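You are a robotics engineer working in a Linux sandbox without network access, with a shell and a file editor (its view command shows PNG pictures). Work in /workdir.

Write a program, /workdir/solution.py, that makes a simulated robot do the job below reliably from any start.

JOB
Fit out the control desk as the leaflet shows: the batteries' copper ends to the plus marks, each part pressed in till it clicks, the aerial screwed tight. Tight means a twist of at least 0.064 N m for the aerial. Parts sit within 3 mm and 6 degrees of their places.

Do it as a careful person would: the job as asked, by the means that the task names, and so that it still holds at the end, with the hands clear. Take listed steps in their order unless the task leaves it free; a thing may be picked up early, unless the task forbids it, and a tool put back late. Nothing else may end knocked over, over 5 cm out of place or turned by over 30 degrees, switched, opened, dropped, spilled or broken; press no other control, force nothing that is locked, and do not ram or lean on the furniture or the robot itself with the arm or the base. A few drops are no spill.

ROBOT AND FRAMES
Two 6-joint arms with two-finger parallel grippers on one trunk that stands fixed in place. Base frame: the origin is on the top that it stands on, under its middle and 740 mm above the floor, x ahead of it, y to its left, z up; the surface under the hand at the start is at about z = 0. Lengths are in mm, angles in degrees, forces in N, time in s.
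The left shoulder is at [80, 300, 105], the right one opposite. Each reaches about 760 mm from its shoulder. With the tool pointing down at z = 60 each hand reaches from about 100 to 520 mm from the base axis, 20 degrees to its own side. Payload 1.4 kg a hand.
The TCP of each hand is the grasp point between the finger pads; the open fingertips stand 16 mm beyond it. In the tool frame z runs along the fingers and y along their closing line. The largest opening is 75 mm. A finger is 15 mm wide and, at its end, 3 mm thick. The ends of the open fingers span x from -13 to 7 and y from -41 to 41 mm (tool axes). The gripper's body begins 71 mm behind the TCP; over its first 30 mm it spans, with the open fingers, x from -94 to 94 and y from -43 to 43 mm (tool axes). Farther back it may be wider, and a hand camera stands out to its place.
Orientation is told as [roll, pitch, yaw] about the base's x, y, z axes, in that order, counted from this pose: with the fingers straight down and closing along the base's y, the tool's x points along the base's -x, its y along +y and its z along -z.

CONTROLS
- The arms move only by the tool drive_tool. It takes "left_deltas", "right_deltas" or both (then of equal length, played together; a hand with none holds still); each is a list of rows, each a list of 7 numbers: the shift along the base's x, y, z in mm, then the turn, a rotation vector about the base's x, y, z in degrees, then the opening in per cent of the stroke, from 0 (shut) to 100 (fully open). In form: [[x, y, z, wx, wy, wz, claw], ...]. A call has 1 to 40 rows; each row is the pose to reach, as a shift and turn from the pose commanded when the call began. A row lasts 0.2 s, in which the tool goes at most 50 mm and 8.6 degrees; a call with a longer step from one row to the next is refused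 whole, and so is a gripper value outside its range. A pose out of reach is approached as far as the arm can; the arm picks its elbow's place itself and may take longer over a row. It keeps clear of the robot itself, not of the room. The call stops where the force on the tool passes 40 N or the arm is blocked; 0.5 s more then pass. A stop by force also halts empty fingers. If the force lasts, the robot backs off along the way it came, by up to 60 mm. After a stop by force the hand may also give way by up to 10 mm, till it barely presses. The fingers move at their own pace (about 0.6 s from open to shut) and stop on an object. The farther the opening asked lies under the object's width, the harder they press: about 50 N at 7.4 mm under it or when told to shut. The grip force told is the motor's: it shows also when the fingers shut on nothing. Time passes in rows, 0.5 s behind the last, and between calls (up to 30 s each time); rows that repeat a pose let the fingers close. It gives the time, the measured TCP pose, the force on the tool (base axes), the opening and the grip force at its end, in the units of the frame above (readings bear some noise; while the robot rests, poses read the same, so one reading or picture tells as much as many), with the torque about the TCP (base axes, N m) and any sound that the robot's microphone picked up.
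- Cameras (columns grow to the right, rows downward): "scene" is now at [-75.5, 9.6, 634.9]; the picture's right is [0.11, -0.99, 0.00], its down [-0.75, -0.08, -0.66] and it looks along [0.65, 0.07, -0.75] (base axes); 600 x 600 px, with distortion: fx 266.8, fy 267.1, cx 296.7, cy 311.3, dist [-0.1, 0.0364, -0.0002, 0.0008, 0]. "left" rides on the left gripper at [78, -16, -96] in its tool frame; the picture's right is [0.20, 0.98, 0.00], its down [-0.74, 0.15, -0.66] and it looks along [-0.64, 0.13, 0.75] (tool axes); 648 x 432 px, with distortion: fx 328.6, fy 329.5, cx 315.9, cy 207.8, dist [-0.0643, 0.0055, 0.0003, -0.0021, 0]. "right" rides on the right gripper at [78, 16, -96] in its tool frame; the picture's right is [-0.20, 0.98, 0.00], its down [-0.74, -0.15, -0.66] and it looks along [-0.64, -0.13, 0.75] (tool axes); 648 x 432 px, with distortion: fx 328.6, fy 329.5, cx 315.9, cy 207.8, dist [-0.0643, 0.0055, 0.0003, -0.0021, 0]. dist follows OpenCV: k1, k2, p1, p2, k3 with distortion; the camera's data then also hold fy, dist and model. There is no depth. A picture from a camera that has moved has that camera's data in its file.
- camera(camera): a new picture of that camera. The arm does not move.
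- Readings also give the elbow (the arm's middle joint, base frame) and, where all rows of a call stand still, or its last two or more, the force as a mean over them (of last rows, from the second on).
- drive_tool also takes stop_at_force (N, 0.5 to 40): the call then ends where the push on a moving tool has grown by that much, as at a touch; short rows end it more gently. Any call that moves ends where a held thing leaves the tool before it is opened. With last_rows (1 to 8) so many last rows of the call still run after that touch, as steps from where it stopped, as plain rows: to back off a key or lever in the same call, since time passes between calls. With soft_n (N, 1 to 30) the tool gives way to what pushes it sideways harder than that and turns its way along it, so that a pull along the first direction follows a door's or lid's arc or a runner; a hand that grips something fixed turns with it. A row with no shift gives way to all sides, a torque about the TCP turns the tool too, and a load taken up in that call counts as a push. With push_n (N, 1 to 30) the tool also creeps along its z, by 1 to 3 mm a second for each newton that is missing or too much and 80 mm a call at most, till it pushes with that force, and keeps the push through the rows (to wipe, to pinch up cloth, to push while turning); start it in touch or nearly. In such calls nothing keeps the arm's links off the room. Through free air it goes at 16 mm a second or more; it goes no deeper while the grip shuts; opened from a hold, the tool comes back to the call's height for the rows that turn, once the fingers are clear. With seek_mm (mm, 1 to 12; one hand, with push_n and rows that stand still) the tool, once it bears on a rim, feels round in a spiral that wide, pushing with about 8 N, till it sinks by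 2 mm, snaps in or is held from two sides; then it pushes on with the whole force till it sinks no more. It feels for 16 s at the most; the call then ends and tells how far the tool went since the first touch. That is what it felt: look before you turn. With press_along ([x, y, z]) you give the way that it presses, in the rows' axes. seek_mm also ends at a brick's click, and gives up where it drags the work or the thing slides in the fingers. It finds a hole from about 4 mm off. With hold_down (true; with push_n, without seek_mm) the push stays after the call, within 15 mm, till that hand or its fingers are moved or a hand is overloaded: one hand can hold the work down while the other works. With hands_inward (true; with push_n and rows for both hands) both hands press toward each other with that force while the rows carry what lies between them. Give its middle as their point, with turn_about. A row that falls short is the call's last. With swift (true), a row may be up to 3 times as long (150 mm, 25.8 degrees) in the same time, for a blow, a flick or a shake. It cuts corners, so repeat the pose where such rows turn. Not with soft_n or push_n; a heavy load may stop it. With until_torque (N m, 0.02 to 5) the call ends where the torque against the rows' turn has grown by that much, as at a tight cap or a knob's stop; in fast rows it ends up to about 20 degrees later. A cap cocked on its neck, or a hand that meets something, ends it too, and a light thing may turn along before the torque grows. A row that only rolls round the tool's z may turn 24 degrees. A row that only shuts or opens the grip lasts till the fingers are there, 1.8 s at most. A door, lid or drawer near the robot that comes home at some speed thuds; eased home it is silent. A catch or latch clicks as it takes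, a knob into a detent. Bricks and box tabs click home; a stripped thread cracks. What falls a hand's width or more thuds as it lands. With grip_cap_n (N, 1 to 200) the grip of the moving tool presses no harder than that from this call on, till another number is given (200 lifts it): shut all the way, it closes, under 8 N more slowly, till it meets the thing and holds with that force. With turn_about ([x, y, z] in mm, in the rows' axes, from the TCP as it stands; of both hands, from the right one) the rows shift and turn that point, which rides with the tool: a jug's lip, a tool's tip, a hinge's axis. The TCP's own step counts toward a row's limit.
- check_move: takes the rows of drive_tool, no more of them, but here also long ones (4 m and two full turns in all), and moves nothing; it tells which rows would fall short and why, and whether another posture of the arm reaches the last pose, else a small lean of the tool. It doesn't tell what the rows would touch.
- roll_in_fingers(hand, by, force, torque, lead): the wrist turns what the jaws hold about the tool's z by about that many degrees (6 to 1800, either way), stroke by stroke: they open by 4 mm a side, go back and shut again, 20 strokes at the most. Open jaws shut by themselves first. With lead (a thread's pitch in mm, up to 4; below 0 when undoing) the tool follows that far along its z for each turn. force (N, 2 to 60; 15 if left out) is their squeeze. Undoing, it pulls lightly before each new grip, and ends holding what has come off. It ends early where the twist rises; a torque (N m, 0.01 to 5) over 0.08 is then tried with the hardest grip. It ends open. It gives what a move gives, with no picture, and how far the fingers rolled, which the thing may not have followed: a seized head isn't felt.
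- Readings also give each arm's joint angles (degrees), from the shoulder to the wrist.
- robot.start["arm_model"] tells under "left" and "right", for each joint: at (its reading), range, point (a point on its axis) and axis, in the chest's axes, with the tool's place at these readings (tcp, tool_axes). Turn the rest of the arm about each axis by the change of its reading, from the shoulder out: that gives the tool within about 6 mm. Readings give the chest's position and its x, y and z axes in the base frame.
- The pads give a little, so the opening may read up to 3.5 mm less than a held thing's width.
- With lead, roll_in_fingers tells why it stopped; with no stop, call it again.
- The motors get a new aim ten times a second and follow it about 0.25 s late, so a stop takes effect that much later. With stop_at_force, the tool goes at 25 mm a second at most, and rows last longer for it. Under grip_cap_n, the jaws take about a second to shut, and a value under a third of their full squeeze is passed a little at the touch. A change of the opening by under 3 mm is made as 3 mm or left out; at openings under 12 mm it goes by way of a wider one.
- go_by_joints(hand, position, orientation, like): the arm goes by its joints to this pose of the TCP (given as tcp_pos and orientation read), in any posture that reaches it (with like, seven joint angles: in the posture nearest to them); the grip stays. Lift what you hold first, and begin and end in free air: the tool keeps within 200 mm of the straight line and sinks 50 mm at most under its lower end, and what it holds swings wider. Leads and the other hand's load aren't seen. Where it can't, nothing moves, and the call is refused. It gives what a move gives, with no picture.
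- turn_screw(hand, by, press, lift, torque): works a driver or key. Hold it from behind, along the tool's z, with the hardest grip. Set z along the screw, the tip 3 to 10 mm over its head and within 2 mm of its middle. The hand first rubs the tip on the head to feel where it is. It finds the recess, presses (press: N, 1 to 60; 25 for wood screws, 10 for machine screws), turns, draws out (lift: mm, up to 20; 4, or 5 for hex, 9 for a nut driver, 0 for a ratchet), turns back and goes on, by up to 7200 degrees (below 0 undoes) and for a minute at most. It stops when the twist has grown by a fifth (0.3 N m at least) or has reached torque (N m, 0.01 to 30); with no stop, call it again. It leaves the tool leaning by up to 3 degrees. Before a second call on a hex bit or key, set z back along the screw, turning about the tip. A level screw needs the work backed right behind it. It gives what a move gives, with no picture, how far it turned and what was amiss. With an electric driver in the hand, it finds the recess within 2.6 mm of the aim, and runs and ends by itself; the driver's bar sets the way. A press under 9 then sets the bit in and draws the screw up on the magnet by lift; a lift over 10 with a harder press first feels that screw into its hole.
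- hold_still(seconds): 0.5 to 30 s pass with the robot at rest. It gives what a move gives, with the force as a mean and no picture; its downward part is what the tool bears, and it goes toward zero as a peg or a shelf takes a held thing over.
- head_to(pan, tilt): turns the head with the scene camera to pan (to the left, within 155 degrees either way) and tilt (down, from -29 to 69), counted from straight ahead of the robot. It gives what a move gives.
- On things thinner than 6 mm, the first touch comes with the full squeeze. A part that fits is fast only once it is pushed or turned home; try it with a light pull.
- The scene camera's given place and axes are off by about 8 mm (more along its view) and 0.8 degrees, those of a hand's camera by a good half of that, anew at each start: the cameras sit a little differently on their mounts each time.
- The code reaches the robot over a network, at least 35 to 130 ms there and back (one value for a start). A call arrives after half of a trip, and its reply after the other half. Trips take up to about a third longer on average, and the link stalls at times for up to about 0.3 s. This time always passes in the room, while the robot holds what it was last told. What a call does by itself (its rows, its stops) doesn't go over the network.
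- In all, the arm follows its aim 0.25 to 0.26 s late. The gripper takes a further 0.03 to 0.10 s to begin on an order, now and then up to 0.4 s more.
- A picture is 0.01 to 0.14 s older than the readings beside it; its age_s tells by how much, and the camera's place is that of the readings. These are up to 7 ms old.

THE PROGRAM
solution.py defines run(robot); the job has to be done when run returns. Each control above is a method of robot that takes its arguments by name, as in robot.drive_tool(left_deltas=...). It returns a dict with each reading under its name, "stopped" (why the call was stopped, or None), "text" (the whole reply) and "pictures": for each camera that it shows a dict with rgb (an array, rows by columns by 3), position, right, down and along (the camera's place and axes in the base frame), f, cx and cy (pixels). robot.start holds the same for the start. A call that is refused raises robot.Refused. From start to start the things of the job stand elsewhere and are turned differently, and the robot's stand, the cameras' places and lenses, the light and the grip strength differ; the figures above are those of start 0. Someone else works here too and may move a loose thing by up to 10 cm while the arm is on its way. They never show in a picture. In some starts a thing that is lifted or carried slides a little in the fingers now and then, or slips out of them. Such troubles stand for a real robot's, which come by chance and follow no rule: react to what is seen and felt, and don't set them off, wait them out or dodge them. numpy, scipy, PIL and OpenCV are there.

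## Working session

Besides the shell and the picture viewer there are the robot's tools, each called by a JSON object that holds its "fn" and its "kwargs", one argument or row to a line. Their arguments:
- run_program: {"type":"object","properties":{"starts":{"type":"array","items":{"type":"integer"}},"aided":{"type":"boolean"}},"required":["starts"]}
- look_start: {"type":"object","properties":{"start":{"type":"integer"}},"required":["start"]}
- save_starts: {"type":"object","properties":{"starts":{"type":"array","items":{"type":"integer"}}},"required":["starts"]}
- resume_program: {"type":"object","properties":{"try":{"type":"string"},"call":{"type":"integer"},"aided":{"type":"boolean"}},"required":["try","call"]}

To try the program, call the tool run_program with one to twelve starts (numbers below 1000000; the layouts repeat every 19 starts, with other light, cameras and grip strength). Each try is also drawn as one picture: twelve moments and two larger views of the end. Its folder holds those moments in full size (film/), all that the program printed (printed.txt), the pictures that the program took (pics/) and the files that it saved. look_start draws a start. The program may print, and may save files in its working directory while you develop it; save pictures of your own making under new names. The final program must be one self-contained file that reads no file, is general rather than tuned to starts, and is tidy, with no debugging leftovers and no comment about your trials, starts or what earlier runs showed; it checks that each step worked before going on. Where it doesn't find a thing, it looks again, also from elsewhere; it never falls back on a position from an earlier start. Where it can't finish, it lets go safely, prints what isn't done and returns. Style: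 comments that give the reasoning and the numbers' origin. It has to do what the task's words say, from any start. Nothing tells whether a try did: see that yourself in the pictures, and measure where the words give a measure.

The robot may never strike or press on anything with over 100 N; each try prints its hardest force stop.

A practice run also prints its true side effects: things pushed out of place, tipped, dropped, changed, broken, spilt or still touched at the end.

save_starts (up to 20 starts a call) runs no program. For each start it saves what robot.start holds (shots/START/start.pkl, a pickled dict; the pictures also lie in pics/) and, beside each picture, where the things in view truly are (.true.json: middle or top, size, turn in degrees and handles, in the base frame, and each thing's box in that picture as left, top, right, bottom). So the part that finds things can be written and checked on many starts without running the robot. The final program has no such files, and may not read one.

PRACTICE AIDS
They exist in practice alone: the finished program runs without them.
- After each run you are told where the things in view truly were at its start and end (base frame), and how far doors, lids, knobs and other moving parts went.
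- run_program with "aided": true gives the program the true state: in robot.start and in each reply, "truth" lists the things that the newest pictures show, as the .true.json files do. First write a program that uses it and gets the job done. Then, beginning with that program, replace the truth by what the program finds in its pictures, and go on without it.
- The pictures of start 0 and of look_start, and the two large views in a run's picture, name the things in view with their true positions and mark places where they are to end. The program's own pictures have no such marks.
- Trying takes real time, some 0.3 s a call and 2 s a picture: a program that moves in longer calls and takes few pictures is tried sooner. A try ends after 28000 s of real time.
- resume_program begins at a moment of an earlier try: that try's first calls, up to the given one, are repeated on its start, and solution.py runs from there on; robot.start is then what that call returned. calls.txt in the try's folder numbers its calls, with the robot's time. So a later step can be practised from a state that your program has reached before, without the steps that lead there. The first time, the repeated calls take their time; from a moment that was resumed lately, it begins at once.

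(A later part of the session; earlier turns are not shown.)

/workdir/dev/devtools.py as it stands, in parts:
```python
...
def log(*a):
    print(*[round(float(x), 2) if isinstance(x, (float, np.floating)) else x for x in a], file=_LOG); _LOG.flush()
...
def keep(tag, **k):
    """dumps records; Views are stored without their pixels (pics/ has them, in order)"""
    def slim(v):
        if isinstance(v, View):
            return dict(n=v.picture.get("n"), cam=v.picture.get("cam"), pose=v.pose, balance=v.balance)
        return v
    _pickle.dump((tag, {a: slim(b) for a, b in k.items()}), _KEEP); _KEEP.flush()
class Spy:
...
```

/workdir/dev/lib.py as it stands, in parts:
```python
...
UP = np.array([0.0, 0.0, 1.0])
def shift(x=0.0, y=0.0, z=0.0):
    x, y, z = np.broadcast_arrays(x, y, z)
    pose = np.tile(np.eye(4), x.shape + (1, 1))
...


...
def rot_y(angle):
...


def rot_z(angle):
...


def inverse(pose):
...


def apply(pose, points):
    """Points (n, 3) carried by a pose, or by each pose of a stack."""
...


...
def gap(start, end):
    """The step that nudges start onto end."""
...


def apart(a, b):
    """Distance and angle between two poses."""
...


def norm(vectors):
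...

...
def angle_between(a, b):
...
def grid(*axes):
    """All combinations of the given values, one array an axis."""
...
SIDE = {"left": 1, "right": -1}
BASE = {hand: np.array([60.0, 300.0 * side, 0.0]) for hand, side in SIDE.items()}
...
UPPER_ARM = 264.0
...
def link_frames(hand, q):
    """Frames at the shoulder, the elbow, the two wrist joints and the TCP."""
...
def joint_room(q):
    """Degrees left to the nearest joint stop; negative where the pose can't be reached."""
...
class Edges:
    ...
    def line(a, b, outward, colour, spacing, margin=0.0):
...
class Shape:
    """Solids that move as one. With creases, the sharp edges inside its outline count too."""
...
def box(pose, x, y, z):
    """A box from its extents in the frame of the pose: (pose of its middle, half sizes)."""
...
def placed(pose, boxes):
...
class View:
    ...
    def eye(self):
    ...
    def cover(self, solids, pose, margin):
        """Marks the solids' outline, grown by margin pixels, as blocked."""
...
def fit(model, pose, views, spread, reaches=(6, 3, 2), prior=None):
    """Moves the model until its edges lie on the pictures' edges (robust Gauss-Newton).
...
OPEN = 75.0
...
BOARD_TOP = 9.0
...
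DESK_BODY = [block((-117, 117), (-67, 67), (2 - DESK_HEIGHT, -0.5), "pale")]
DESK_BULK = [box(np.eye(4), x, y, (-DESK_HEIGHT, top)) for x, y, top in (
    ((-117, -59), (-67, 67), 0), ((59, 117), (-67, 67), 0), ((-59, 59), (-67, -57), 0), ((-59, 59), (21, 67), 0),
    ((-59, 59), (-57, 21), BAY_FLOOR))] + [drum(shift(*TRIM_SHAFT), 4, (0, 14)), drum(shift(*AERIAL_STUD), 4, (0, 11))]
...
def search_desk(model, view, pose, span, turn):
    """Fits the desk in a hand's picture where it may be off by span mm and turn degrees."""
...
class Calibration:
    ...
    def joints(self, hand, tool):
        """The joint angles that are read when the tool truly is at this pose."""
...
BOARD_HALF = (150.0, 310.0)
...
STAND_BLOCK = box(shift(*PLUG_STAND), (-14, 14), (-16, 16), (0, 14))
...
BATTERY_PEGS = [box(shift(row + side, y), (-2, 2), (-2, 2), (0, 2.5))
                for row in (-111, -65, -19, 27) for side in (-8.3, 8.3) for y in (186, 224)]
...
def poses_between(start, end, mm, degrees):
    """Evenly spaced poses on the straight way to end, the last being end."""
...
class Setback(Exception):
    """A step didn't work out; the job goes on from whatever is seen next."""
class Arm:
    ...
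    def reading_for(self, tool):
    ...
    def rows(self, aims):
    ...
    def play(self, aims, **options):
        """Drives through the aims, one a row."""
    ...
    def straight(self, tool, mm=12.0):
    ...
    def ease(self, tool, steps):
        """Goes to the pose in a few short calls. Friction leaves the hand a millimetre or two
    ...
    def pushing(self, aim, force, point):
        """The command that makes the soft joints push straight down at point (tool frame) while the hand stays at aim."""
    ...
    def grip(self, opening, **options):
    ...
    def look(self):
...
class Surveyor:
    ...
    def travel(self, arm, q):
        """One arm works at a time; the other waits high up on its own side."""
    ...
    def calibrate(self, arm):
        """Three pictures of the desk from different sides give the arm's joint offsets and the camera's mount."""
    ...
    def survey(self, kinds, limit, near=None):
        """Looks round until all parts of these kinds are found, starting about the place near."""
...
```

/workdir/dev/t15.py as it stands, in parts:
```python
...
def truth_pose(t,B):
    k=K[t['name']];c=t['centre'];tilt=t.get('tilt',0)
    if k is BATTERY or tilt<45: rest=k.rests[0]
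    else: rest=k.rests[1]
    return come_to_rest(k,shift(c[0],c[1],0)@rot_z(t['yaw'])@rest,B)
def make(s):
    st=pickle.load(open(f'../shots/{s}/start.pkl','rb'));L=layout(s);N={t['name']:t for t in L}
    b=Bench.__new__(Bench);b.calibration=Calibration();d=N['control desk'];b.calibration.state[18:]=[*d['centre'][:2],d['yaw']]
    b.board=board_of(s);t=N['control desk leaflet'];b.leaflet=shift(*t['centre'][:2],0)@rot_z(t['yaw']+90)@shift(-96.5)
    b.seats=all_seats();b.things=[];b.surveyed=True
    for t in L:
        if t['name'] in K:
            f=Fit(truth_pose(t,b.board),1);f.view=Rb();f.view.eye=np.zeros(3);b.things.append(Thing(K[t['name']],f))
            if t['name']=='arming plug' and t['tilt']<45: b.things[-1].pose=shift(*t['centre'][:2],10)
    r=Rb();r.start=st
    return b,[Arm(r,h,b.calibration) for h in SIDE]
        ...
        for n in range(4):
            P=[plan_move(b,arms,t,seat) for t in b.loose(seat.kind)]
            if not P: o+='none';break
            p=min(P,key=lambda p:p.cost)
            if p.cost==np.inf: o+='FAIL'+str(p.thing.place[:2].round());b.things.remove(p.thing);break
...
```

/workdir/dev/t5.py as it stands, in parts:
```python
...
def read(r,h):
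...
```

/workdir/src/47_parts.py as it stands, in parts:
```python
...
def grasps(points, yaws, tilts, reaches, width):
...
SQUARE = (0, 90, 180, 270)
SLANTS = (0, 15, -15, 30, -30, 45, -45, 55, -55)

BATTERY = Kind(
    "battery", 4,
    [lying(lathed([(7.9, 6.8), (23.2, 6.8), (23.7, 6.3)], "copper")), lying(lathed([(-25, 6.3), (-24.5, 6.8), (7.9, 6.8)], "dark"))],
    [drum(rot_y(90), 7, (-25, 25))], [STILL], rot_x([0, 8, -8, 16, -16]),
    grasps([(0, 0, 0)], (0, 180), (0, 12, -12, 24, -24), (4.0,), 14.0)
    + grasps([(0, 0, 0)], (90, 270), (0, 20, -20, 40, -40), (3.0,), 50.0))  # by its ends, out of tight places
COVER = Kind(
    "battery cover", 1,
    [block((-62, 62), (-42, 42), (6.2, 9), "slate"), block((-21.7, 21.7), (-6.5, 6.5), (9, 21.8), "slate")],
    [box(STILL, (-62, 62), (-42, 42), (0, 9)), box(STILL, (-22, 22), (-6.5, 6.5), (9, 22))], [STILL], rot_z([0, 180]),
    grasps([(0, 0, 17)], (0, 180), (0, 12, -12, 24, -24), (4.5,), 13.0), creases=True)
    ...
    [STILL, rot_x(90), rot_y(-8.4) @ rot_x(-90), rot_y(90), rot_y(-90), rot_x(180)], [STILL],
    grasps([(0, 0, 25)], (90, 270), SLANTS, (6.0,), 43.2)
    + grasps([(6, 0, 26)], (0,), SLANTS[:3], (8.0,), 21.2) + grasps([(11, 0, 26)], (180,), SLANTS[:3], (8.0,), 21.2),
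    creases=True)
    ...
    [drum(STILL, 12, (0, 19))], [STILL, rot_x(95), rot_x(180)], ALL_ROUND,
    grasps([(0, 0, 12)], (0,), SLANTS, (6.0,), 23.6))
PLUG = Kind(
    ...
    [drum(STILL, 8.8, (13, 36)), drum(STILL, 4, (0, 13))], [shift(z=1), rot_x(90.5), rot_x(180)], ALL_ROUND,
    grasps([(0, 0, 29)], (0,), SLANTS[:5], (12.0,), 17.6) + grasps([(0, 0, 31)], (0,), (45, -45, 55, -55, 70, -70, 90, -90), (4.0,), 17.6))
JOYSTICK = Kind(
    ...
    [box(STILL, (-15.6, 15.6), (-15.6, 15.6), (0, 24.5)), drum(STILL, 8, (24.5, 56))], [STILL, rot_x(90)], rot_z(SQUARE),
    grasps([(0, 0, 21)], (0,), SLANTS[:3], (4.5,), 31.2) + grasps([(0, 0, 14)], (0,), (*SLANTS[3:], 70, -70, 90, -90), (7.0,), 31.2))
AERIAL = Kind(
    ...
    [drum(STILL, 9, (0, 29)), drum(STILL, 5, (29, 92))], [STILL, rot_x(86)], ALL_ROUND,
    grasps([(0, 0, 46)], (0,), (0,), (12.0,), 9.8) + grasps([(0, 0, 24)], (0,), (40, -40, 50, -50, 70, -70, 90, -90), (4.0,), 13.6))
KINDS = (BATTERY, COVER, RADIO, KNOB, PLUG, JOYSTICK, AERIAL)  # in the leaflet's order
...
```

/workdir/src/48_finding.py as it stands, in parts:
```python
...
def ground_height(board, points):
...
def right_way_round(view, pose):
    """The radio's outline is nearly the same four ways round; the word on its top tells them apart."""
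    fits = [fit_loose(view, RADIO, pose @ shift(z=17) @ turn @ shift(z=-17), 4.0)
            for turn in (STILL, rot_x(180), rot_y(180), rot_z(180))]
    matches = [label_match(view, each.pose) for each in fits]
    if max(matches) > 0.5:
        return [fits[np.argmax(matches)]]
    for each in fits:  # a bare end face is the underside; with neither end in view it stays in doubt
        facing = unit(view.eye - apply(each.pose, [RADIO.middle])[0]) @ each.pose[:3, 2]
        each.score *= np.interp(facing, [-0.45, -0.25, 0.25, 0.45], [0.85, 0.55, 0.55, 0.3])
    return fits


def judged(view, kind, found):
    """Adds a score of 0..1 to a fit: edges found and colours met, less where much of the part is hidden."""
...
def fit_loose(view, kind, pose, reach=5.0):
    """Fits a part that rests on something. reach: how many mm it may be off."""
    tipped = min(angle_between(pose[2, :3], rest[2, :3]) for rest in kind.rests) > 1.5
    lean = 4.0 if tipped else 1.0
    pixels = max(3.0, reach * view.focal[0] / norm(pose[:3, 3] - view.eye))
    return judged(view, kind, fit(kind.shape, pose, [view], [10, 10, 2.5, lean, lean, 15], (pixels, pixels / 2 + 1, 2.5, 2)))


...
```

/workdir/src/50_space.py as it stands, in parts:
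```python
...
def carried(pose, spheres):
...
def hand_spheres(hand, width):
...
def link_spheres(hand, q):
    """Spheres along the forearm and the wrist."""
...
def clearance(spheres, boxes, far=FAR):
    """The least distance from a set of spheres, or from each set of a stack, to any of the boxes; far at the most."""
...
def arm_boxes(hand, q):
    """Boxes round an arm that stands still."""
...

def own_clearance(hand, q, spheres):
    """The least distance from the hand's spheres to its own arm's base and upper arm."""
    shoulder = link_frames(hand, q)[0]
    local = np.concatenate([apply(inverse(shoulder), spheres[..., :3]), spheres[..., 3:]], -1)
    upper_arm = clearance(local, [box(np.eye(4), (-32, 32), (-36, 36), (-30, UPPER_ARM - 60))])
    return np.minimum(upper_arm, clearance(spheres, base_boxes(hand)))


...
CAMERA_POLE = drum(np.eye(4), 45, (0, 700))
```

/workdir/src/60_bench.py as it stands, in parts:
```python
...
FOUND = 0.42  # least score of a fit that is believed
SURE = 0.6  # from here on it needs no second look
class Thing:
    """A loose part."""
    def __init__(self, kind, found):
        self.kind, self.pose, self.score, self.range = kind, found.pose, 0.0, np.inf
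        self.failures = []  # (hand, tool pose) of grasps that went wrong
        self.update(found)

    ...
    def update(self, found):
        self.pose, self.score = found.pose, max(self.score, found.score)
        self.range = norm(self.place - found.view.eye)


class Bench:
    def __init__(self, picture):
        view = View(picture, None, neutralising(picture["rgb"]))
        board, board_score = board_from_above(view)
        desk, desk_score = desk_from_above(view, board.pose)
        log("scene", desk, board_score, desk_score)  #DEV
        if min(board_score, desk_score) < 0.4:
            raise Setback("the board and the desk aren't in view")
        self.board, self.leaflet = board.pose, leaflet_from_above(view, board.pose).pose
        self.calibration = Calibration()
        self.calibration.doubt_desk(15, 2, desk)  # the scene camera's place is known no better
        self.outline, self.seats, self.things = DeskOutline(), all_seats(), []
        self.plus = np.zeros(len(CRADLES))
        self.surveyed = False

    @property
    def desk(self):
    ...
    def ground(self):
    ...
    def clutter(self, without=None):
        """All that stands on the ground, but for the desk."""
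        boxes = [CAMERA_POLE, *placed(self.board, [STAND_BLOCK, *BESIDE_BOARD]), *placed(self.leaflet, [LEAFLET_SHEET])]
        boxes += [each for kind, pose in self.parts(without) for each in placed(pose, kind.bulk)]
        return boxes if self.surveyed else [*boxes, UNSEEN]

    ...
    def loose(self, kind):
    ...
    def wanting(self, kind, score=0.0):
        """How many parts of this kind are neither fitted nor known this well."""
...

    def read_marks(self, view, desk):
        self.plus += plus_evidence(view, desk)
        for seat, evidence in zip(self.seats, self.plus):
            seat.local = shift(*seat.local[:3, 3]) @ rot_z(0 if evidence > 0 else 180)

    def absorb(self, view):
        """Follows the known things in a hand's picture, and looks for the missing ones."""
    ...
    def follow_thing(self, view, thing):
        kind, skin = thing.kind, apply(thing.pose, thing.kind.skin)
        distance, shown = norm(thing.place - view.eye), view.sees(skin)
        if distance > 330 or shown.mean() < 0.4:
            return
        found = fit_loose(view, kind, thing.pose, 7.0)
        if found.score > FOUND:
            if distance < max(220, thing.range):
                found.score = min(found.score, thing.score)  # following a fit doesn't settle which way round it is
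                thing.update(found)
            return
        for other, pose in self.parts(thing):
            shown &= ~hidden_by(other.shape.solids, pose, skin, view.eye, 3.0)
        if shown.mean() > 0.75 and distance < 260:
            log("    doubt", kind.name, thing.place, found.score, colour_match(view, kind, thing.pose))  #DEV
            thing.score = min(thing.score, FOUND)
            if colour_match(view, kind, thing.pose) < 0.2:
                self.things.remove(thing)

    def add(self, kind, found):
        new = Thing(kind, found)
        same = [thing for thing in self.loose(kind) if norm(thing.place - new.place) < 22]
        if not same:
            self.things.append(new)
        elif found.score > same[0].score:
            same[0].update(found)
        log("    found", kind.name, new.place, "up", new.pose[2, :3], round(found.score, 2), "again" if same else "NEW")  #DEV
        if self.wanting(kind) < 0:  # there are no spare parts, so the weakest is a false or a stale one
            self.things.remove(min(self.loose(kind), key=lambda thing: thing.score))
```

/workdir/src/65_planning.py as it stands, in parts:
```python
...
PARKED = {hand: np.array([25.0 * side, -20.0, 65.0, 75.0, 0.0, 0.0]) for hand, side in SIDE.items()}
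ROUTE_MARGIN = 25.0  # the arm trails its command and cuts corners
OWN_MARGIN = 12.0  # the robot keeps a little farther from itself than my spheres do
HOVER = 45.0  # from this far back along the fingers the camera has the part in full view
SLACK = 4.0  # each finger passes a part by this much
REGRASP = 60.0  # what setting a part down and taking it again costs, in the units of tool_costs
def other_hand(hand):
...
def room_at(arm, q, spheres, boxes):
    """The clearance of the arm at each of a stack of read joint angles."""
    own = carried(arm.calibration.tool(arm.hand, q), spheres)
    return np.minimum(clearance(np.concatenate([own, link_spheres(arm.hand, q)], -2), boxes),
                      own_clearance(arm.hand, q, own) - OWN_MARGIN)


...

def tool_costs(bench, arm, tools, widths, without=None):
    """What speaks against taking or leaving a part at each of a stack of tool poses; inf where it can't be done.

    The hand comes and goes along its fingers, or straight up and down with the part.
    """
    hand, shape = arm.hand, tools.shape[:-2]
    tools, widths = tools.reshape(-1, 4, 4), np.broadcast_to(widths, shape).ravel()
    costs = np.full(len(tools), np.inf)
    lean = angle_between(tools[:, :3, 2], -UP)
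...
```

```bash
cd /workdir && python3 - <<'E'
p='src/50_space.py';s=open(p).read()
a=s.index('def own_clearance');b=s.index('TABLE = ')
s=s[:a]+'''def own_clearance(hand, q):
    """How far the hand is from where the robot would refuse to bring it nearer to its own
    upper arm or base. The sizes are fitted to the answers of check_move, good to about 10 mm."""
    shoulder, *_, tool = link_frames(hand, q)
    balls = carried(inverse(shoulder) @ tool, np.array([(-27, 0, -76, 93.0), (72, -17 * SIDE[hand], -123, 60), (0, 0, 0, 50)]))
    upper_arm = balls[..., :3] - np.clip(balls[..., :3], (11, 0, 9), (11, 0, UPPER_ARM))
    from_base = apply(shoulder, balls[..., :3]) - BASE[hand]
    base = from_base - np.clip(from_base, (0, 0, 0), (0, 0, 78))
    return (np.minimum(norm(upper_arm), norm(base) - 20) - balls[..., 3]).min(-1)


'''+s[b:]
s+='BASE_PLATES = [box(shift(*foot), (-37, 37), (-100, 100), (0, 10)) for foot in BASE.values()]\n'
open(p,'w').write(s)

p='src/60_bench.py';s=open(p).read()
s=s.replace("boxes = [CAMERA_POLE, *placed(self.board, [STAND_BLOCK","boxes = [CAMERA_POLE, *BASE_PLATES, *placed(self.board, [STAND_BLOCK")
a=s.index('    def add(self')
s=s[:a]+'''    def add(self, kind, found):
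        new = Thing(kind, found)
        # Two parts can't be in one place; a lying joystick looks a little like a battery.
        rivals = [thing for thing in self.things if norm(thing.place - new.place) < (22 if thing.kind is kind else 16)]
        if any(thing.score >= new.score for thing in rivals):
            return
        log("    found", kind.name, new.place, "up", new.pose[2, :3], round(found.score, 2), [t.kind.name for t in rivals])  #DEV
        self.things = [thing for thing in self.things if thing not in rivals] + [new]
        if self.wanting(kind) < 0:  # there are no spare parts, so the weakest is a false or a stale one
            self.things.remove(min(self.loose(kind), key=lambda thing: thing.score))
'''
s=s.replace("        self.failures = []  # (hand, tool pose) of grasps that went wrong\n","")
s=s.replace("        self.surveyed = False\n","        self.surveyed = False\n        self.failures = []  # (hand, tool pose) of grasps and fits that went wrong\n")
open(p,'w').write(s)

p='src/48_finding.py';s=open(p).read()
s=s.replace("        each.score *= np.interp(facing, [-0.45, -0.25, 0.25, 0.45], [0.85, 0.55, 0.55, 0.3])","        legible = norm(view.eye - pose[:3, 3]) < 260 and each.pose[2, 2] > -0.5\n        each.score *= np.interp(facing * legible, [-0.45, -0.25, 0.25, 0.45], [0.85, 0.55, 0.55, 0.3])")
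open(p,'w').write(s)

p='src/47_parts.py';s=open(p).read()
s=s.replace("SLANTS = (0, 15, -15, 30, -30, 45, -45, 55, -55)","""

def either_way(*angles):
    return sorted({sign * angle for angle in angles for sign in (1, -1)}, key=abs)
""")
s=s.replace("(0, 12, -12, 24, -24)","either_way(0, 12, 24)").replace("(0, 20, -20, 40, -40)","either_way(0, 20, 40)")
s=s.replace("grasps([(0, 0, 25)], (90, 270), SLANTS, (6.0,), 43.2)","grasps([(0, 0, 26)], (90, 270), either_way(0, 18, 35, 45, 55), (6.0,), 43.2)\n    + grasps([(0, 0, 17)], (90, 270), either_way(70, 90, 110), (5.0,), 43.2)")
s=s.replace("SLANTS[:3], (8.0,)","either_way(0, 15), (8.0,)")
s=s.replace("grasps([(0, 0, 12)], (0,), SLANTS, (6.0,), 23.6)","grasps([(0, 0, 12)], (0,), either_way(0, 15, 30, 45, 55, 90), (6.0,), 23.6)")
s=s.replace("grasps([(0, 0, 29)], (0,), SLANTS[:5], (12.0,), 17.6) + grasps([(0, 0, 31)], (0,), (45, -45, 55, -55, 70, -70, 90, -90), (4.0,), 17.6)","grasps([(0, 0, 32)], (0,), either_way(0, 15, 30), (8.0,), 17.6)\n    + grasps([(0, 0, 32)], (0,), either_way(45, 55, 70, 90, 110), (4.5,), 17.6)")
s=s.replace("grasps([(0, 0, 21)], (0,), SLANTS[:3], (4.5,), 31.2) + grasps([(0, 0, 14)], (0,), (*SLANTS[3:], 70, -70, 90, -90), (7.0,), 31.2)","grasps([(0, 0, 21)], (0,), either_way(0, 15), (4.5,), 31.2)\n    + grasps([(0, 0, 17)], (0,), either_way(30, 40, 50, 60, 75, 90, 110), (7.0,), 31.2)")
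s=s.replace("(40, -40, 50, -50, 70, -70, 90, -90)","either_way(40, 50, 70, 90)")
open(p,'w').write(s)

p='src/65_planning.py';s=open(p).read()
s=s.replace("OWN_MARGIN = 12.0  # the robot keeps a little farther from itself than my spheres do\n","")
s=s.replace("""    return np.minimum(clearance(np.concatenate([own, link_spheres(arm.hand, q)], -2), boxes),
                      own_clearance(arm.hand, q, own) - OWN_MARGIN)""","""    return np.minimum(clearance(np.concatenate([own, link_spheres(arm.hand, q)], -2), boxes), own_clearance(arm.hand, q))""")
a=s.index('def tool_costs')
s=s[:a]+'''def way_in(tools):
    """The poses that the hand passes as it comes along its fingers, and goes straight up with the part."""
    tools = tools[..., None, :, :]
    return np.concatenate([tools @ shift(z=[0, -12, -26, -HOVER]), shift(z=[LIFT]) @ tools], -3)


def tool_costs(bench, arm, tools, widths, without=None):
    """What speaks against taking or leaving a part at each of a stack of tool poses; inf where it can't be done."""
    hand, shape = arm.hand, tools.shape[:-2]
    tools, widths = tools.reshape(-1, 4, 4), np.broadcast_to(widths, shape).ravel()
    lean = angle_between(tools[:, :3, 2], -UP)
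    costs = np.where(lean < 62, 0.15 * lean, np.inf)
    for failed in [tool for name, tool in bench.failures if name == hand]:
        costs += 60 * ((norm(tools[:, :3, 3] - failed[:3, 3]) < 15) & (norm(tools[:, :3, :3] - failed[:3, :3]).max(-1) < 0.15))
    chosen = np.flatnonzero(costs < np.inf)
    stops = way_in(tools[chosen])
    q = arm.calibration.joints(hand, stops)
    spare, own = joint_room(q).min(1), np.nan_to_num(own_clearance(hand, q).min(1))
    costs[chosen] += np.where((spare > 2) & (own > -8), np.maximum(15 - spare, 0) + 1.5 * np.maximum(20 - own, 0), np.inf)
    costs[chosen] += 0.01 * abs(np.nan_to_num(q[:, 0, 5])) + 0.05 * np.maximum(norm(tools[chosen, :3, 3] - BASE[hand]) - 380, 0)
    groups = (bench.ground(), placed(bench.desk, DESK_BULK),
              bench.clutter(without) + arm_boxes(other_hand(hand), PARKED[other_hand(hand)]))
    for width in np.unique(widths):
        live = (widths[chosen] == width) & (costs[chosen] < np.inf)
        spheres = np.concatenate([carried(stops[live], hand_spheres(hand, width + 2 * SLACK)), link_spheres(hand, q[live])], -2)
        for boxes, plenty, passed in zip(groups, (4, 6, 12), (1, 5, 5)):  # leaving never brings the ground nearer
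            room = clearance(spheres[:, :passed], boxes, plenty).min(1)
            costs[chosen[live]] += np.where(room > 0.7, 40 * (1 - room / plenty) ** 2, np.inf)
    return costs.reshape(shape)


def hold_costs(bench, arms, thing, poses, holds=None):
    """For the thing at each of the poses, each hand and each hold: the least cost over its twins, and that tool pose."""
    kind = thing.kind
    tools = poses[:, None, None] @ kind.twins[None, None] @ kind.holds[None, :, None]
    costs = np.full((len(poses), len(arms), *tools.shape[1:3]), np.inf)
    for side, arm in enumerate(arms):
        for_arm = slice(None) if holds is None else holds[side]
        if len(kind.holds[for_arm]):
            costs[:, side][:, for_arm] = tool_costs(bench, arm, tools[:, for_arm], kind.widths[for_arm, None], thing)
    return costs.min(-1), np.take_along_axis(tools[:, None], costs.argmin(-1)[..., None, None, None], 3)[:, :, :, 0]


def free_placements(bench, thing, rest, count):
    """Poses for the thing on level ground with room round it, at some spread places."""
    kind = thing.kind
    x, y = grid(np.arange(-230, 131, 15.0), np.arange(-285, 286, 15.0))
    spots = apply(bench.board, np.c_[x, y, np.zeros(len(x))])
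    spots[:, 2] = ground_height(bench.board, spots)
    size = norm(apply(rest, kind.shape.corners)[:, :2]).max() + 4
    probes = np.c_[spots[:, :2], np.full(len(x), BOARD_TOP + 2), np.full(len(x), size)][:, None]
    room = clearance(probes, placed(bench.desk, DESK_BULK) + bench.clutter(thing), 70)
    level = (abs((abs(np.c_[x, y]) - BOARD_HALF).max(1)) > size) & (clearance(probes, placed(bench.board, BATTERY_PEGS)) > 0)
    merit = np.where(level & (room > 12), room - 0.15 * norm(spots - (290, 0, 0)), -np.inf)
    chosen = []
    while len(chosen) < count and merit.max() > -np.inf:
        chosen.append(spots[merit.argmax()])
        merit[norm(spots - chosen[-1]) < 100] = -np.inf
    alike = np.sum((rest @ kind.twins @ inverse(rest))[:, 2, 2] > 0.9999)  # turns about the vertical that change nothing
    return np.array([shift(*spot) @ rot_z(yaw) @ rest for spot in chosen for yaw in np.arange(0, 360 / alike, 30)]).reshape(-1, 4, 4)


class Plan:
    """How to take a thing, and where to put it: on the ground, or in its seat if stopover is None."""

    def __init__(self, cost, thing, arm, hold, tool, stopover=None):
        self.cost, self.thing, self.arm, self.hold, self.tool, self.stopover = cost, thing, arm, hold, tool, stopover


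def plan_move(bench, arms, thing, seat, stops):
    """The first move of the cheapest chain of grasps that ends with the thing in its seat, setting it down at most stops times."""
    take, tools = (each[0] for each in hold_costs(bench, arms, thing, thing.pose[None]))
    fit_in = hold_costs(bench, arms, thing, (bench.desk @ seat.local)[None])[0][0]
    onward, choice = fit_in, np.full(fit_in.shape, -1)
    if stops and take.min() < np.inf:
        stopovers = np.concatenate([free_placements(bench, thing, rest, 2 + stops * 2) for rest in thing.kind.rests[:stops]])
        # With one stop only the holds that are good at one end or the other matter.
        useful = (take < take.min() + 30) | (fit_in < fit_in.min() + 20) if stops == 1 else None
        there = hold_costs(bench, arms, thing, stopovers, useful)[0]
        for _ in range(2 * stops - 1 if len(stopovers) else 0):
            via = there + REGRASP + (there + onward).min((1, 2))[:, None, None]
            onward, choice = np.minimum(fit_in, via.min(0)), np.where(fit_in <= via.min(0), -1, via.argmin(0))
    total = take + onward
    best = np.unravel_index(total.argmin(), total.shape)
    return Plan(total[best], thing, arms[best[0]], best[1], tools[best], stopovers[choice[best]] if choice[best] >= 0 else None)


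def best_plan(bench, arms, seat):
    """The simplest good plan for any loose part that suits the seat."""
    plans = []
    for stops, good_enough in enumerate((85, 200, np.inf)):
        for thing in bench.loose(seat.kind):
            plans.append(plan_move(bench, arms, thing, seat, stops))
            if stops and plans[-1].cost < good_enough:
                break
        best = min(plans, key=lambda plan: plan.cost)
        if best.cost < good_enough:
            return best
    return None
'''
s=s.replace("SLACK = 4.0","LIFT = 35.0\nSLACK = 4.0")
open(p,'w').write(s)
E
cat > src/75_handling.py <<'E'


# ---------------------------------------------------------------------------
# Taking a part, setting it down, pressing it home
# ---------------------------------------------------------------------------

PRESS_STEPS = (12, 20, 28, 36)  # N; push fits need 6 to 30, and the joints' friction takes some


class Fitter(Surveyor):
    def reach(self, arm, tool):
        """Goes through free air to a hover pose."""
        q = self.bench.calibration.joints(arm.hand, tool)
        if joint_room(q) < 0:
            raise Setback("a pose is out of reach")
        self.travel(arm, q)

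    def confirm_reach(self, arm, tool):
        """Near its own base, only the robot itself knows how far it will go."""
        if own_clearance(arm.hand, self.bench.calibration.joints(arm.hand, way_in(tool))).min() < 15:
            if "short" in self.robot.check_move(**{arm.hand + "_deltas": arm.rows([arm.reading_for(tool)])})["text"]:
                raise Setback("the arm can't get that close to itself")

    def take(self, plan):
        """Hovers, looks, and grips the thing where it is seen to be."""
        bench, arm, thing, tool = self.bench, plan.arm, plan.thing, plan.tool
        kind, width = thing.kind, thing.kind.widths[plan.hold]
        self.attempt = (arm.hand, tool)
        arm.opening = OPEN
        for _ in range(3):
            self.reach(arm, tool @ shift(z=-HOVER))
            view = arm.look()
            bench.absorb(view)
            keep("hover", view=view, kind=kind.name, pose=thing.pose, width=arm.width, tool=arm.tool)  #DEV
            if thing not in bench.things or thing.view is not view:
                bench.doubt(thing)
                raise Setback(f"the {kind.name} isn't as it was last seen")
            tools = thing.pose @ kind.twins @ kind.holds[plan.hold]
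            costs = tool_costs(bench, arm, tools, width, thing) + 0.1 * np.array([apart(tool, each)[1] for each in tools])
            if costs.min() > plan.cost + 25:
                raise Setback(f"there is no room to take the {kind.name} that way")
            (mm, degrees), tool = apart(tool, tools[costs.argmin()]), tools[costs.argmin()]
            log("   hover", kind.name, thing.place, "moved", mm, degrees, "cost", costs.min(), "score", thing.score)  #DEV
            if mm < 15 and degrees < 20:
                break
        arm.opening = width + 2 * SLACK
        arm.straight(tool @ shift(z=-HOVER))
        self.confirm_reach(arm, tool)
        arm.straight(tool @ shift(z=-24))
        arm.ease(tool, 3)
        arm.grip(0)
        if abs(arm.width - width + 1.5) > 4:  # the pads give by up to 3.5 mm
            self.let_go(arm, max(arm.width, width))
            bench.doubt(thing)
            raise Setback(f"the fingers missed the {kind.name}")
        arm.load, arm.in_hand = thing, inverse(arm.tool) @ thing.pose
        arm.held_width = arm.width
        arm.straight(shift(z=LIFT) @ arm.tool, 7.0)
        self.check_load(arm, arm.look(), 3.0)

    def let_go(self, arm, width, back=HOVER):
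        """Opens just enough, and leaves along the fingers."""
        tool = arm.tool
        if arm.load is not None:
            arm.load.pose, arm.load = tool @ arm.in_hand, None
        arm.grip(width + 2 * SLACK)
        arm.straight(tool @ shift(z=-back), 9.0)

    def check_load(self, arm, view, doubt):
        """Finds how the part lies in the fingers. doubt: by how many mm it may have slid since it was last seen."""
        thing, tool = arm.load, arm.tool
        kind, view.blockers = thing.kind, []
        if arm.width < arm.held_width - 4:
            raise Setback(f"the {kind.name} has slipped out")

        def fitted(start, mm):
            # The pads centre the part and square it; it can slide between them and swing about the closing line.
            spread = np.array([mm, 0.7 * mm, mm, mm, 2 * mm, mm])
            turn = np.kron(np.eye(2), tool[:3, :3])
            trust = turn @ np.diag(spread**-2) @ turn.T
            centred = Shape(kind.shape.solids, kind.shape.creases)
            return judged(view, kind, fit(centred, tool @ start, [view], trust, (3 * mm + 2, 2 * mm + 1, 3, 2)))

        best = fitted(arm.in_hand, doubt)
        if best.share < 0.7:
            slides = [shift(x, 0, z) @ rot_y(swing) for x, z, swing in
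                      ((5, 0, 0), (-5, 0, 0), (0, 5, 0), (0, -5, 0), (0, 10, 0), (0, 0, 12), (0, 0, -12), (0, 0, 25), (0, 0, -25))]
            best = max([best] + [fitted(slide @ arm.in_hand, 3.0) for slide in slides], key=lambda found: found.share)
        log("   load", gap(arm.in_hand, inverse(tool) @ best.pose), "share", best.share, best.count, "score", best.score, "w", arm.width)  #DEV
        keep("load", view=view, kind=kind.name, pose=best.pose, width=arm.width, tool=tool)  #DEV
        if best.share < 0.35:
            raise Setback(f"the {kind.name} isn't seen in the fingers")
        arm.in_hand = inverse(tool) @ best.pose
        thing.pose = best.pose

    def tool_for(self, arm, poses):
        """The best way to bring the part, as it lies in the fingers, to one of the poses: (cost, the part's pose)."""
        poses = (poses[:, None] @ arm.load.kind.twins).reshape(-1, 4, 4)
        costs = tool_costs(self.bench, arm, poses @ inverse(arm.in_hand), arm.width, arm.load)
        return costs.min(), poses[costs.argmin()]

    def set_down(self, arm, pose):
        thing = arm.load
        cost, pose = self.tool_for(arm, pose[None]) if pose is not None else (np.inf, None)
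        for rest in thing.kind.rests:
            if cost == np.inf:
                cost, pose = self.tool_for(arm, free_placements(self.bench, thing, rest, 5))
        if cost == np.inf:
            raise Setback(f"there is nowhere to set the {thing.kind.name} down")
        self.reach(arm, shift(z=LIFT) @ pose @ inverse(arm.in_hand))
        self.check_load(arm, arm.look(), 1.5)
        tool = pose @ inverse(arm.in_hand)
        arm.straight(shift(z=10) @ tool, 8.0)
        arm.straight(shift(z=-5) @ tool, 3.0)  # the height is known to 3 mm, and the soft arm presses only lightly
        log("   down", gap(tool, arm.tool))  #DEV
        arm.play([shift(z=max(arm.read[2, 3] - arm.aim[2, 3] - 2, 0)) @ arm.aim])
        self.let_go(arm, arm.width + 2)
        thing.range = np.inf
        arm.grip(OPEN)
        self.bench.absorb(arm.look())

    def see_desk(self, arm, view):
        """The desk's pose as this picture has it."""
        bench = self.bench
        view.blockers = [(kind.shape.solids, bench.desk @ seat.local) for seat in bench.seats if seat.filled for kind in [seat.kind]]
        if arm.load is not None:
            view.cover(arm.load.kind.shape.solids, arm.tool @ arm.in_hand, 4)
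        seen = fit(bench.outline, bench.desk, [view], [4, 4, 3, 1, 1, 2], (9, 6, 3, 2))
        if seen.share < 0.7:
            seen = max(seen, search_desk(bench.outline, view, bench.desk, 18, 7.5), key=lambda found: found.count)
        log("   desk", gap(bench.desk, seen.pose), seen.share, seen.count)  #DEV
        if seen.share < 0.5 or seen.count < 30:
            raise Setback("the desk isn't where it was")
        return seen

    def line_up(self, arm, seat):
        """Brings the part to just above its socket. Part and desk are measured in the same
        picture, so the arm's own errors drop out. Gives the part's pose when seated."""
        bench = self.bench
        cost, target = self.tool_for(arm, (bench.desk @ seat.local)[None])
        if cost == np.inf:
            raise Setback(f"the {seat.kind.name} can't be fitted as it is held")
        local = inverse(bench.desk) @ target
        self.attempt = (arm.hand, target @ inverse(arm.in_hand))
        self.reach(arm, shift(z=seat.depth + 26) @ target @ inverse(arm.in_hand))
        for height, steps in ((9, 2), (2, 3)):
            view = arm.look()
            self.check_load(arm, view, 1.5)
            seen = self.see_desk(arm, view)
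            keep("lineup", view=view, kind=seat.kind.name, pose=arm.load.pose, desk=seen.pose, width=arm.width, tool=arm.tool)  #DEV
            target = seen.pose @ local
            arm.ease(seen.pose @ shift(z=seat.depth + height) @ local @ inverse(arm.in_hand), steps)
        return target

    def press_in(self, arm, seat):
        target = self.line_up(arm, seat)
        point = apply(arm.in_hand, [seat.kind.middle])[0]

        def height():
            return (arm.tool @ arm.in_hand)[2, 3] - target[2, 3]

        home = shift(z=-height()) @ arm.aim
        clicks, force = arm.clicks, 4
        arm.play([*poses_between(arm.aim, home, 2.5, 3), arm.pushing(home, force, point)])
        log("   in", gap(target, arm.tool @ arm.in_hand))  #DEV
        for harder in PRESS_STEPS:
            if arm.clicks > clicks:
                break
            arm.play([arm.pushing(home, each, point) for each in np.linspace(force, harder, 4)[1:]] + [arm.pushing(home, harder, point)])
            force = harder
            log("   push", force, gap(target, arm.tool @ arm.in_hand), arm.clicks - clicks)  #DEV
        rest = shift(z=max(height(), 0)) @ home
        arm.play([arm.pushing(rest, each, point) for each in np.linspace(force, -2, 5)[1:]])
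        log("   eased", gap(target, arm.tool @ arm.in_hand))  #DEV
        thing = arm.load
        self.let_go(arm, arm.width, 35)
        view = arm.look()
        seen = self.see_desk(arm, view)
        view.blockers = [(DESK_BODY, seen.pose)] if seat.kind is not BATTERY else []
        found = fit(seat.kind.shape, seen.pose @ inverse(self.bench.desk) @ target, [view], [3, 3, 4, 3, 3, 3], (8, 5, 3, 2))
        log("   seated", gap(seat.local, inverse(seen.pose) @ found.pose), found.share)  #DEV
        keep("seated", view=view, kind=seat.kind.name, pose=found.pose, desk=seen.pose, width=arm.width, tool=arm.tool)  #DEV
        seat.filled = True
        self.bench.things.remove(thing)
        self.bench.outline.bay_covered |= seat.kind is COVER
E
python3 - <<'E'
p='/workdir/src/60_bench.py';s=open(p).read()
s=s.replace("self.pose, self.score = found.pose, max(self.score, found.score)","self.pose, self.score, self.view = found.pose, max(self.score, found.score), found.view")
s=s.replace("    def read_marks(","    def doubt(self, thing):\n        thing.score = min(thing.score, FOUND)\n\n    def read_marks(")
s=s.replace("            thing.score = min(thing.score, FOUND)\n            if colour","            self.doubt(thing)\n            if colour")
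open(p,'w').write(s)
p='/workdir/src/75_handling.py';s=open(p).read()
s=s.replace("            centred = Shape(kind.shape.solids, kind.shape.creases)\n","").replace("fit(centred,","fit(kind.shape,")
open(p,'w').write(s)
E
cat > dev/exp5.py <<'E'
def dump(b,tag):
    keep(tag,board=b.board,leaflet=b.leaflet,cal=b.calibration.state,plus=b.plus,things=[(t.kind.name,t.pose,t.score,t.range) for t in b.things],filled=[s.filled for s in b.seats])
def run(robot):
    import traceback
    robot=Spy(robot);t0=_time.process_time();S=Fitter(robot);b=S.bench
    for arm in S.arms: S.calibrate(arm)
    S.survey(KINDS,14);b.surveyed=True;dump(b,'survey');keep('arms',mounts=[a.mount for a in S.arms],bal=[a.balance for a in S.arms])
    for seat in b.seats[:-1]:
        for n in range(4):
            if seat.filled: break
            try:
                if b.wanting(seat.kind,SURE): S.survey([seat.kind],4)
                p=best_plan(b,S.arms,seat)
                if p is None: log('NO PLAN',seat.kind.name);break
                log('PLAN',seat.kind.name,p.thing.place,p.arm.hand,p.hold,p.cost,p.stopover is not None)
                S.take(p)
                S.press_in(p.arm,seat) if p.stopover is None else S.set_down(p.arm,p.stopover)
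            except Setback as e:
                log('SETBACK',e);print(e)
                for a in S.arms:
                    if a.load is not None: print('stop');return
    print('t',robot.t,'cpu %.0f'%(_time.process_time()-t0),'pics',robot.pics,[s.filled for s in b.seats])
E
python3 dev/build.py dev/exp5.py; cd dev; sed -i 's/b.surveyed=True/b.surveyed=True;b.failures=[]/; s/P=\[plan_move(b,arms,t,seat) for t in b.loose(seat.kind)\]/P=b.loose(seat.kind)/; s/p=min(P,key=lambda p:p.cost)/p=best_plan(b,arms,seat)/; s/if p.cost==np.inf: o+=.*/if p is None: o+="FAIL"+str(P[0].place[:2].round());b.things.remove(P[0]);break/' t15.py
sed -i "s/shift(c\[0\],c\[1\],0)@rot_z(t\['yaw'\])@rest/shift(c[0],c[1],0)@rot_z(t['yaw']+90*(k is JOYSTICK and tilt>45))@rest/" t15.py; timeout 280 python3 t15.py 0 1 2 3 4 5 6 7 8 9 > /tmp/a & timeout 280 python3 t15.py 10 11 12 13 14 15 16 17 18 > /tmp/b; wait; cat /tmp/a /tmp/b
```

```text
0 bat:l0/15 bat:l0/15 bat:l0/35 bat:l2/48 bat:r2/11 rad:r27/166>r15/90>l1/10 tri:l2/10 arm:r7/16 joy:l13/181>l8/108>l0/15 joy:r14/176>r8/115>r0/22 aer:l0/10 4s
1 bat:l5/15 bat:l5/30 bat:l11/87>l5/14 bat:l11/79>l5/14 bat:r2/6 rad:r0/4 tri:l2/10 arm:r2/18 joy:r0/19 joy:r14/173>r8/150>l1/52 aer:l0/10 3s
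2 bat:l0/15 bat:l0/15 bat:l0/36 bat:none bat:r3/24 rad:r1/23 tri:l0/7 arm:r12/90>l7/30 joy:r8/114>l0/20 joy:l16/211>r8/132>r2/38 aer:l0/7 4s
3 bat:l5/17 bat:l5/19 bat:l5/24 bat:l0/41 bat:r0/3 rad:r27/95>l16/28 tri:r2/5 arm:r1/17 joy:l8/127>l0/26 joy:r13/192>r8/131>r0/26 aer:l0/10 3s
4 bat:l0/22 bat:r7/56 bat:l0/39 bat:l12/85>r5/14 bat:r2/4 rad:r20/151>r15/90>l1/13 tri:r2/5 arm:r0/4 joy:l0/23 joy:r13/186>l8/125>r0/15 aer:l2/13 3s
5 bat:l0/15 bat:l0/23 bat:l16/85>r0/19 bat:l15/101>l0/26 bat:r0/2 rad:r0/6 tri:r0/6 arm:FAIL[ 171. -342.] joy:r14/184>r8/118>r2/25 joy:r14/171>r8/107>r0/14 aer:l0/8 4s
6 bat:l0/20 bat:l0/44 bat:l0/25 bat:l0/51 bat:r2/5 rad:r1/14 tri:r2/7 arm:FAIL[ 220. -289.] joy:r1/40 joy:l12/203>l8/123>r0/17 aer:l2/12 2s
7 bat:l5/15 bat:l5/16 bat:l5/20 bat:l0/26 bat:r2/5 rad:r29/101>l16/28 tri:l2/9 arm:r14/110>l7/16 joy:l8/115>l0/22 joy:r13/182>l8/122>l0/27 aer:l0/9 5s
8 bat:l0/15 bat:l0/24 bat:l0/32 bat:l0/56 bat:r2/4 rad:r22/157>l16/31 tri:r2/8 arm:r2/15 joy:r0/15 joy:l8/144>l1/41 aer:l0/8 2s
9 bat:l0/15 bat:l1/60 bat:l5/61 bat:FAIL[161. 321.] bat:r2/5 rad:r8/124>r9/20 tri:r0/5 arm:r12/94>r7/16 joy:l14/225>r8/155>r1/43 joy:r14/171>r8/133>r0/28 aer:l0/9 6s
10 bat:l0/15 bat:l0/41 bat:l0/36 bat:l10/78>l0/17 bat:r2/10 rad:l5/121>l0/16 tri:r2/8 arm:r7/51 joy:r8/119>l0/16 joy:l8/133>l1/39 aer:l0/10 3s
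11 bat:l0/16 bat:l0/37 bat:l5/73 bat:l15/78>l0/14 bat:r2/10 rad:r1/14 tri:l0/2 arm:FAIL[ 240. -103.] joy:l8/110>l0/15 joy:l8/100>l0/23 aer:l0/7 3s
12 bat:l0/36 bat:r7/50 bat:l6/89>l0/15 bat:l15/97>l0/17 bat:r2/7 rad:r1/24 tri:r2/8 arm:r2/8 joy:l13/172>r8/112>l0/16 joy:r16/173>r8/128>r0/19 aer:l0/10 3s
13 bat:l0/29 bat:r5/48 bat:l0/24 bat:l16/80>r5/16 bat:r0/3 rad:r27/193>r5/123>l1/15 tri:r2/5 arm:r0/3 joy:r14/187>l8/114>l0/20 joy:r13/172>l8/111>r0/15 aer:l2/13 6s
14 bat:r0/17 bat:l0/51 bat:l17/84>l0/18 bat:l15/85>r5/24 bat:r2/5 rad:r29/111>l16/34 tri:r0/7 arm:r1/13 joy:r8/118>r0/25 joy:r14/177>r8/107>r0/14 aer:l0/8 6s
15 bat:l0/14 bat:l0/19 bat:l0/17 bat:l15/114>r5/15 bat:r2/5 rad:r1/14 tri:r2/7 arm:r12/91>r7/17 joy:l12/194>l8/142>l1/39 joy:FAIL[455. -50.] aer:l0/8 5s
16 bat:l5/16 bat:l0/22 bat:l5/17 bat:l5/41 bat:r3/12 rad:l20/127>l16/57 tri:l0/1 arm:l2/9 joy:l8/155>l0/15 joy:r14/183>r8/122>l0/29 aer:l0/7 3s
17 bat:l0/15 bat:l0/18 bat:l0/39 bat:r0/56 bat:r2/5 rad:r29/108>l16/37 tri:r2/8 arm:r2/11 joy:l8/123>l0/17 joy:r13/195>l8/146>l1/39 aer:l0/7 3s
18 bat:l0/29 bat:r7/52 bat:l15/77>r5/15 bat:l15/82>r5/14 bat:r2/5 rad:r29/166>l15/97>r1/12 tri:r2/8 arm:FAIL[ 217. -338.] joy:r1/38 joy:l14/195>l8/127>r0/15 aer:l2/13 5s
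```

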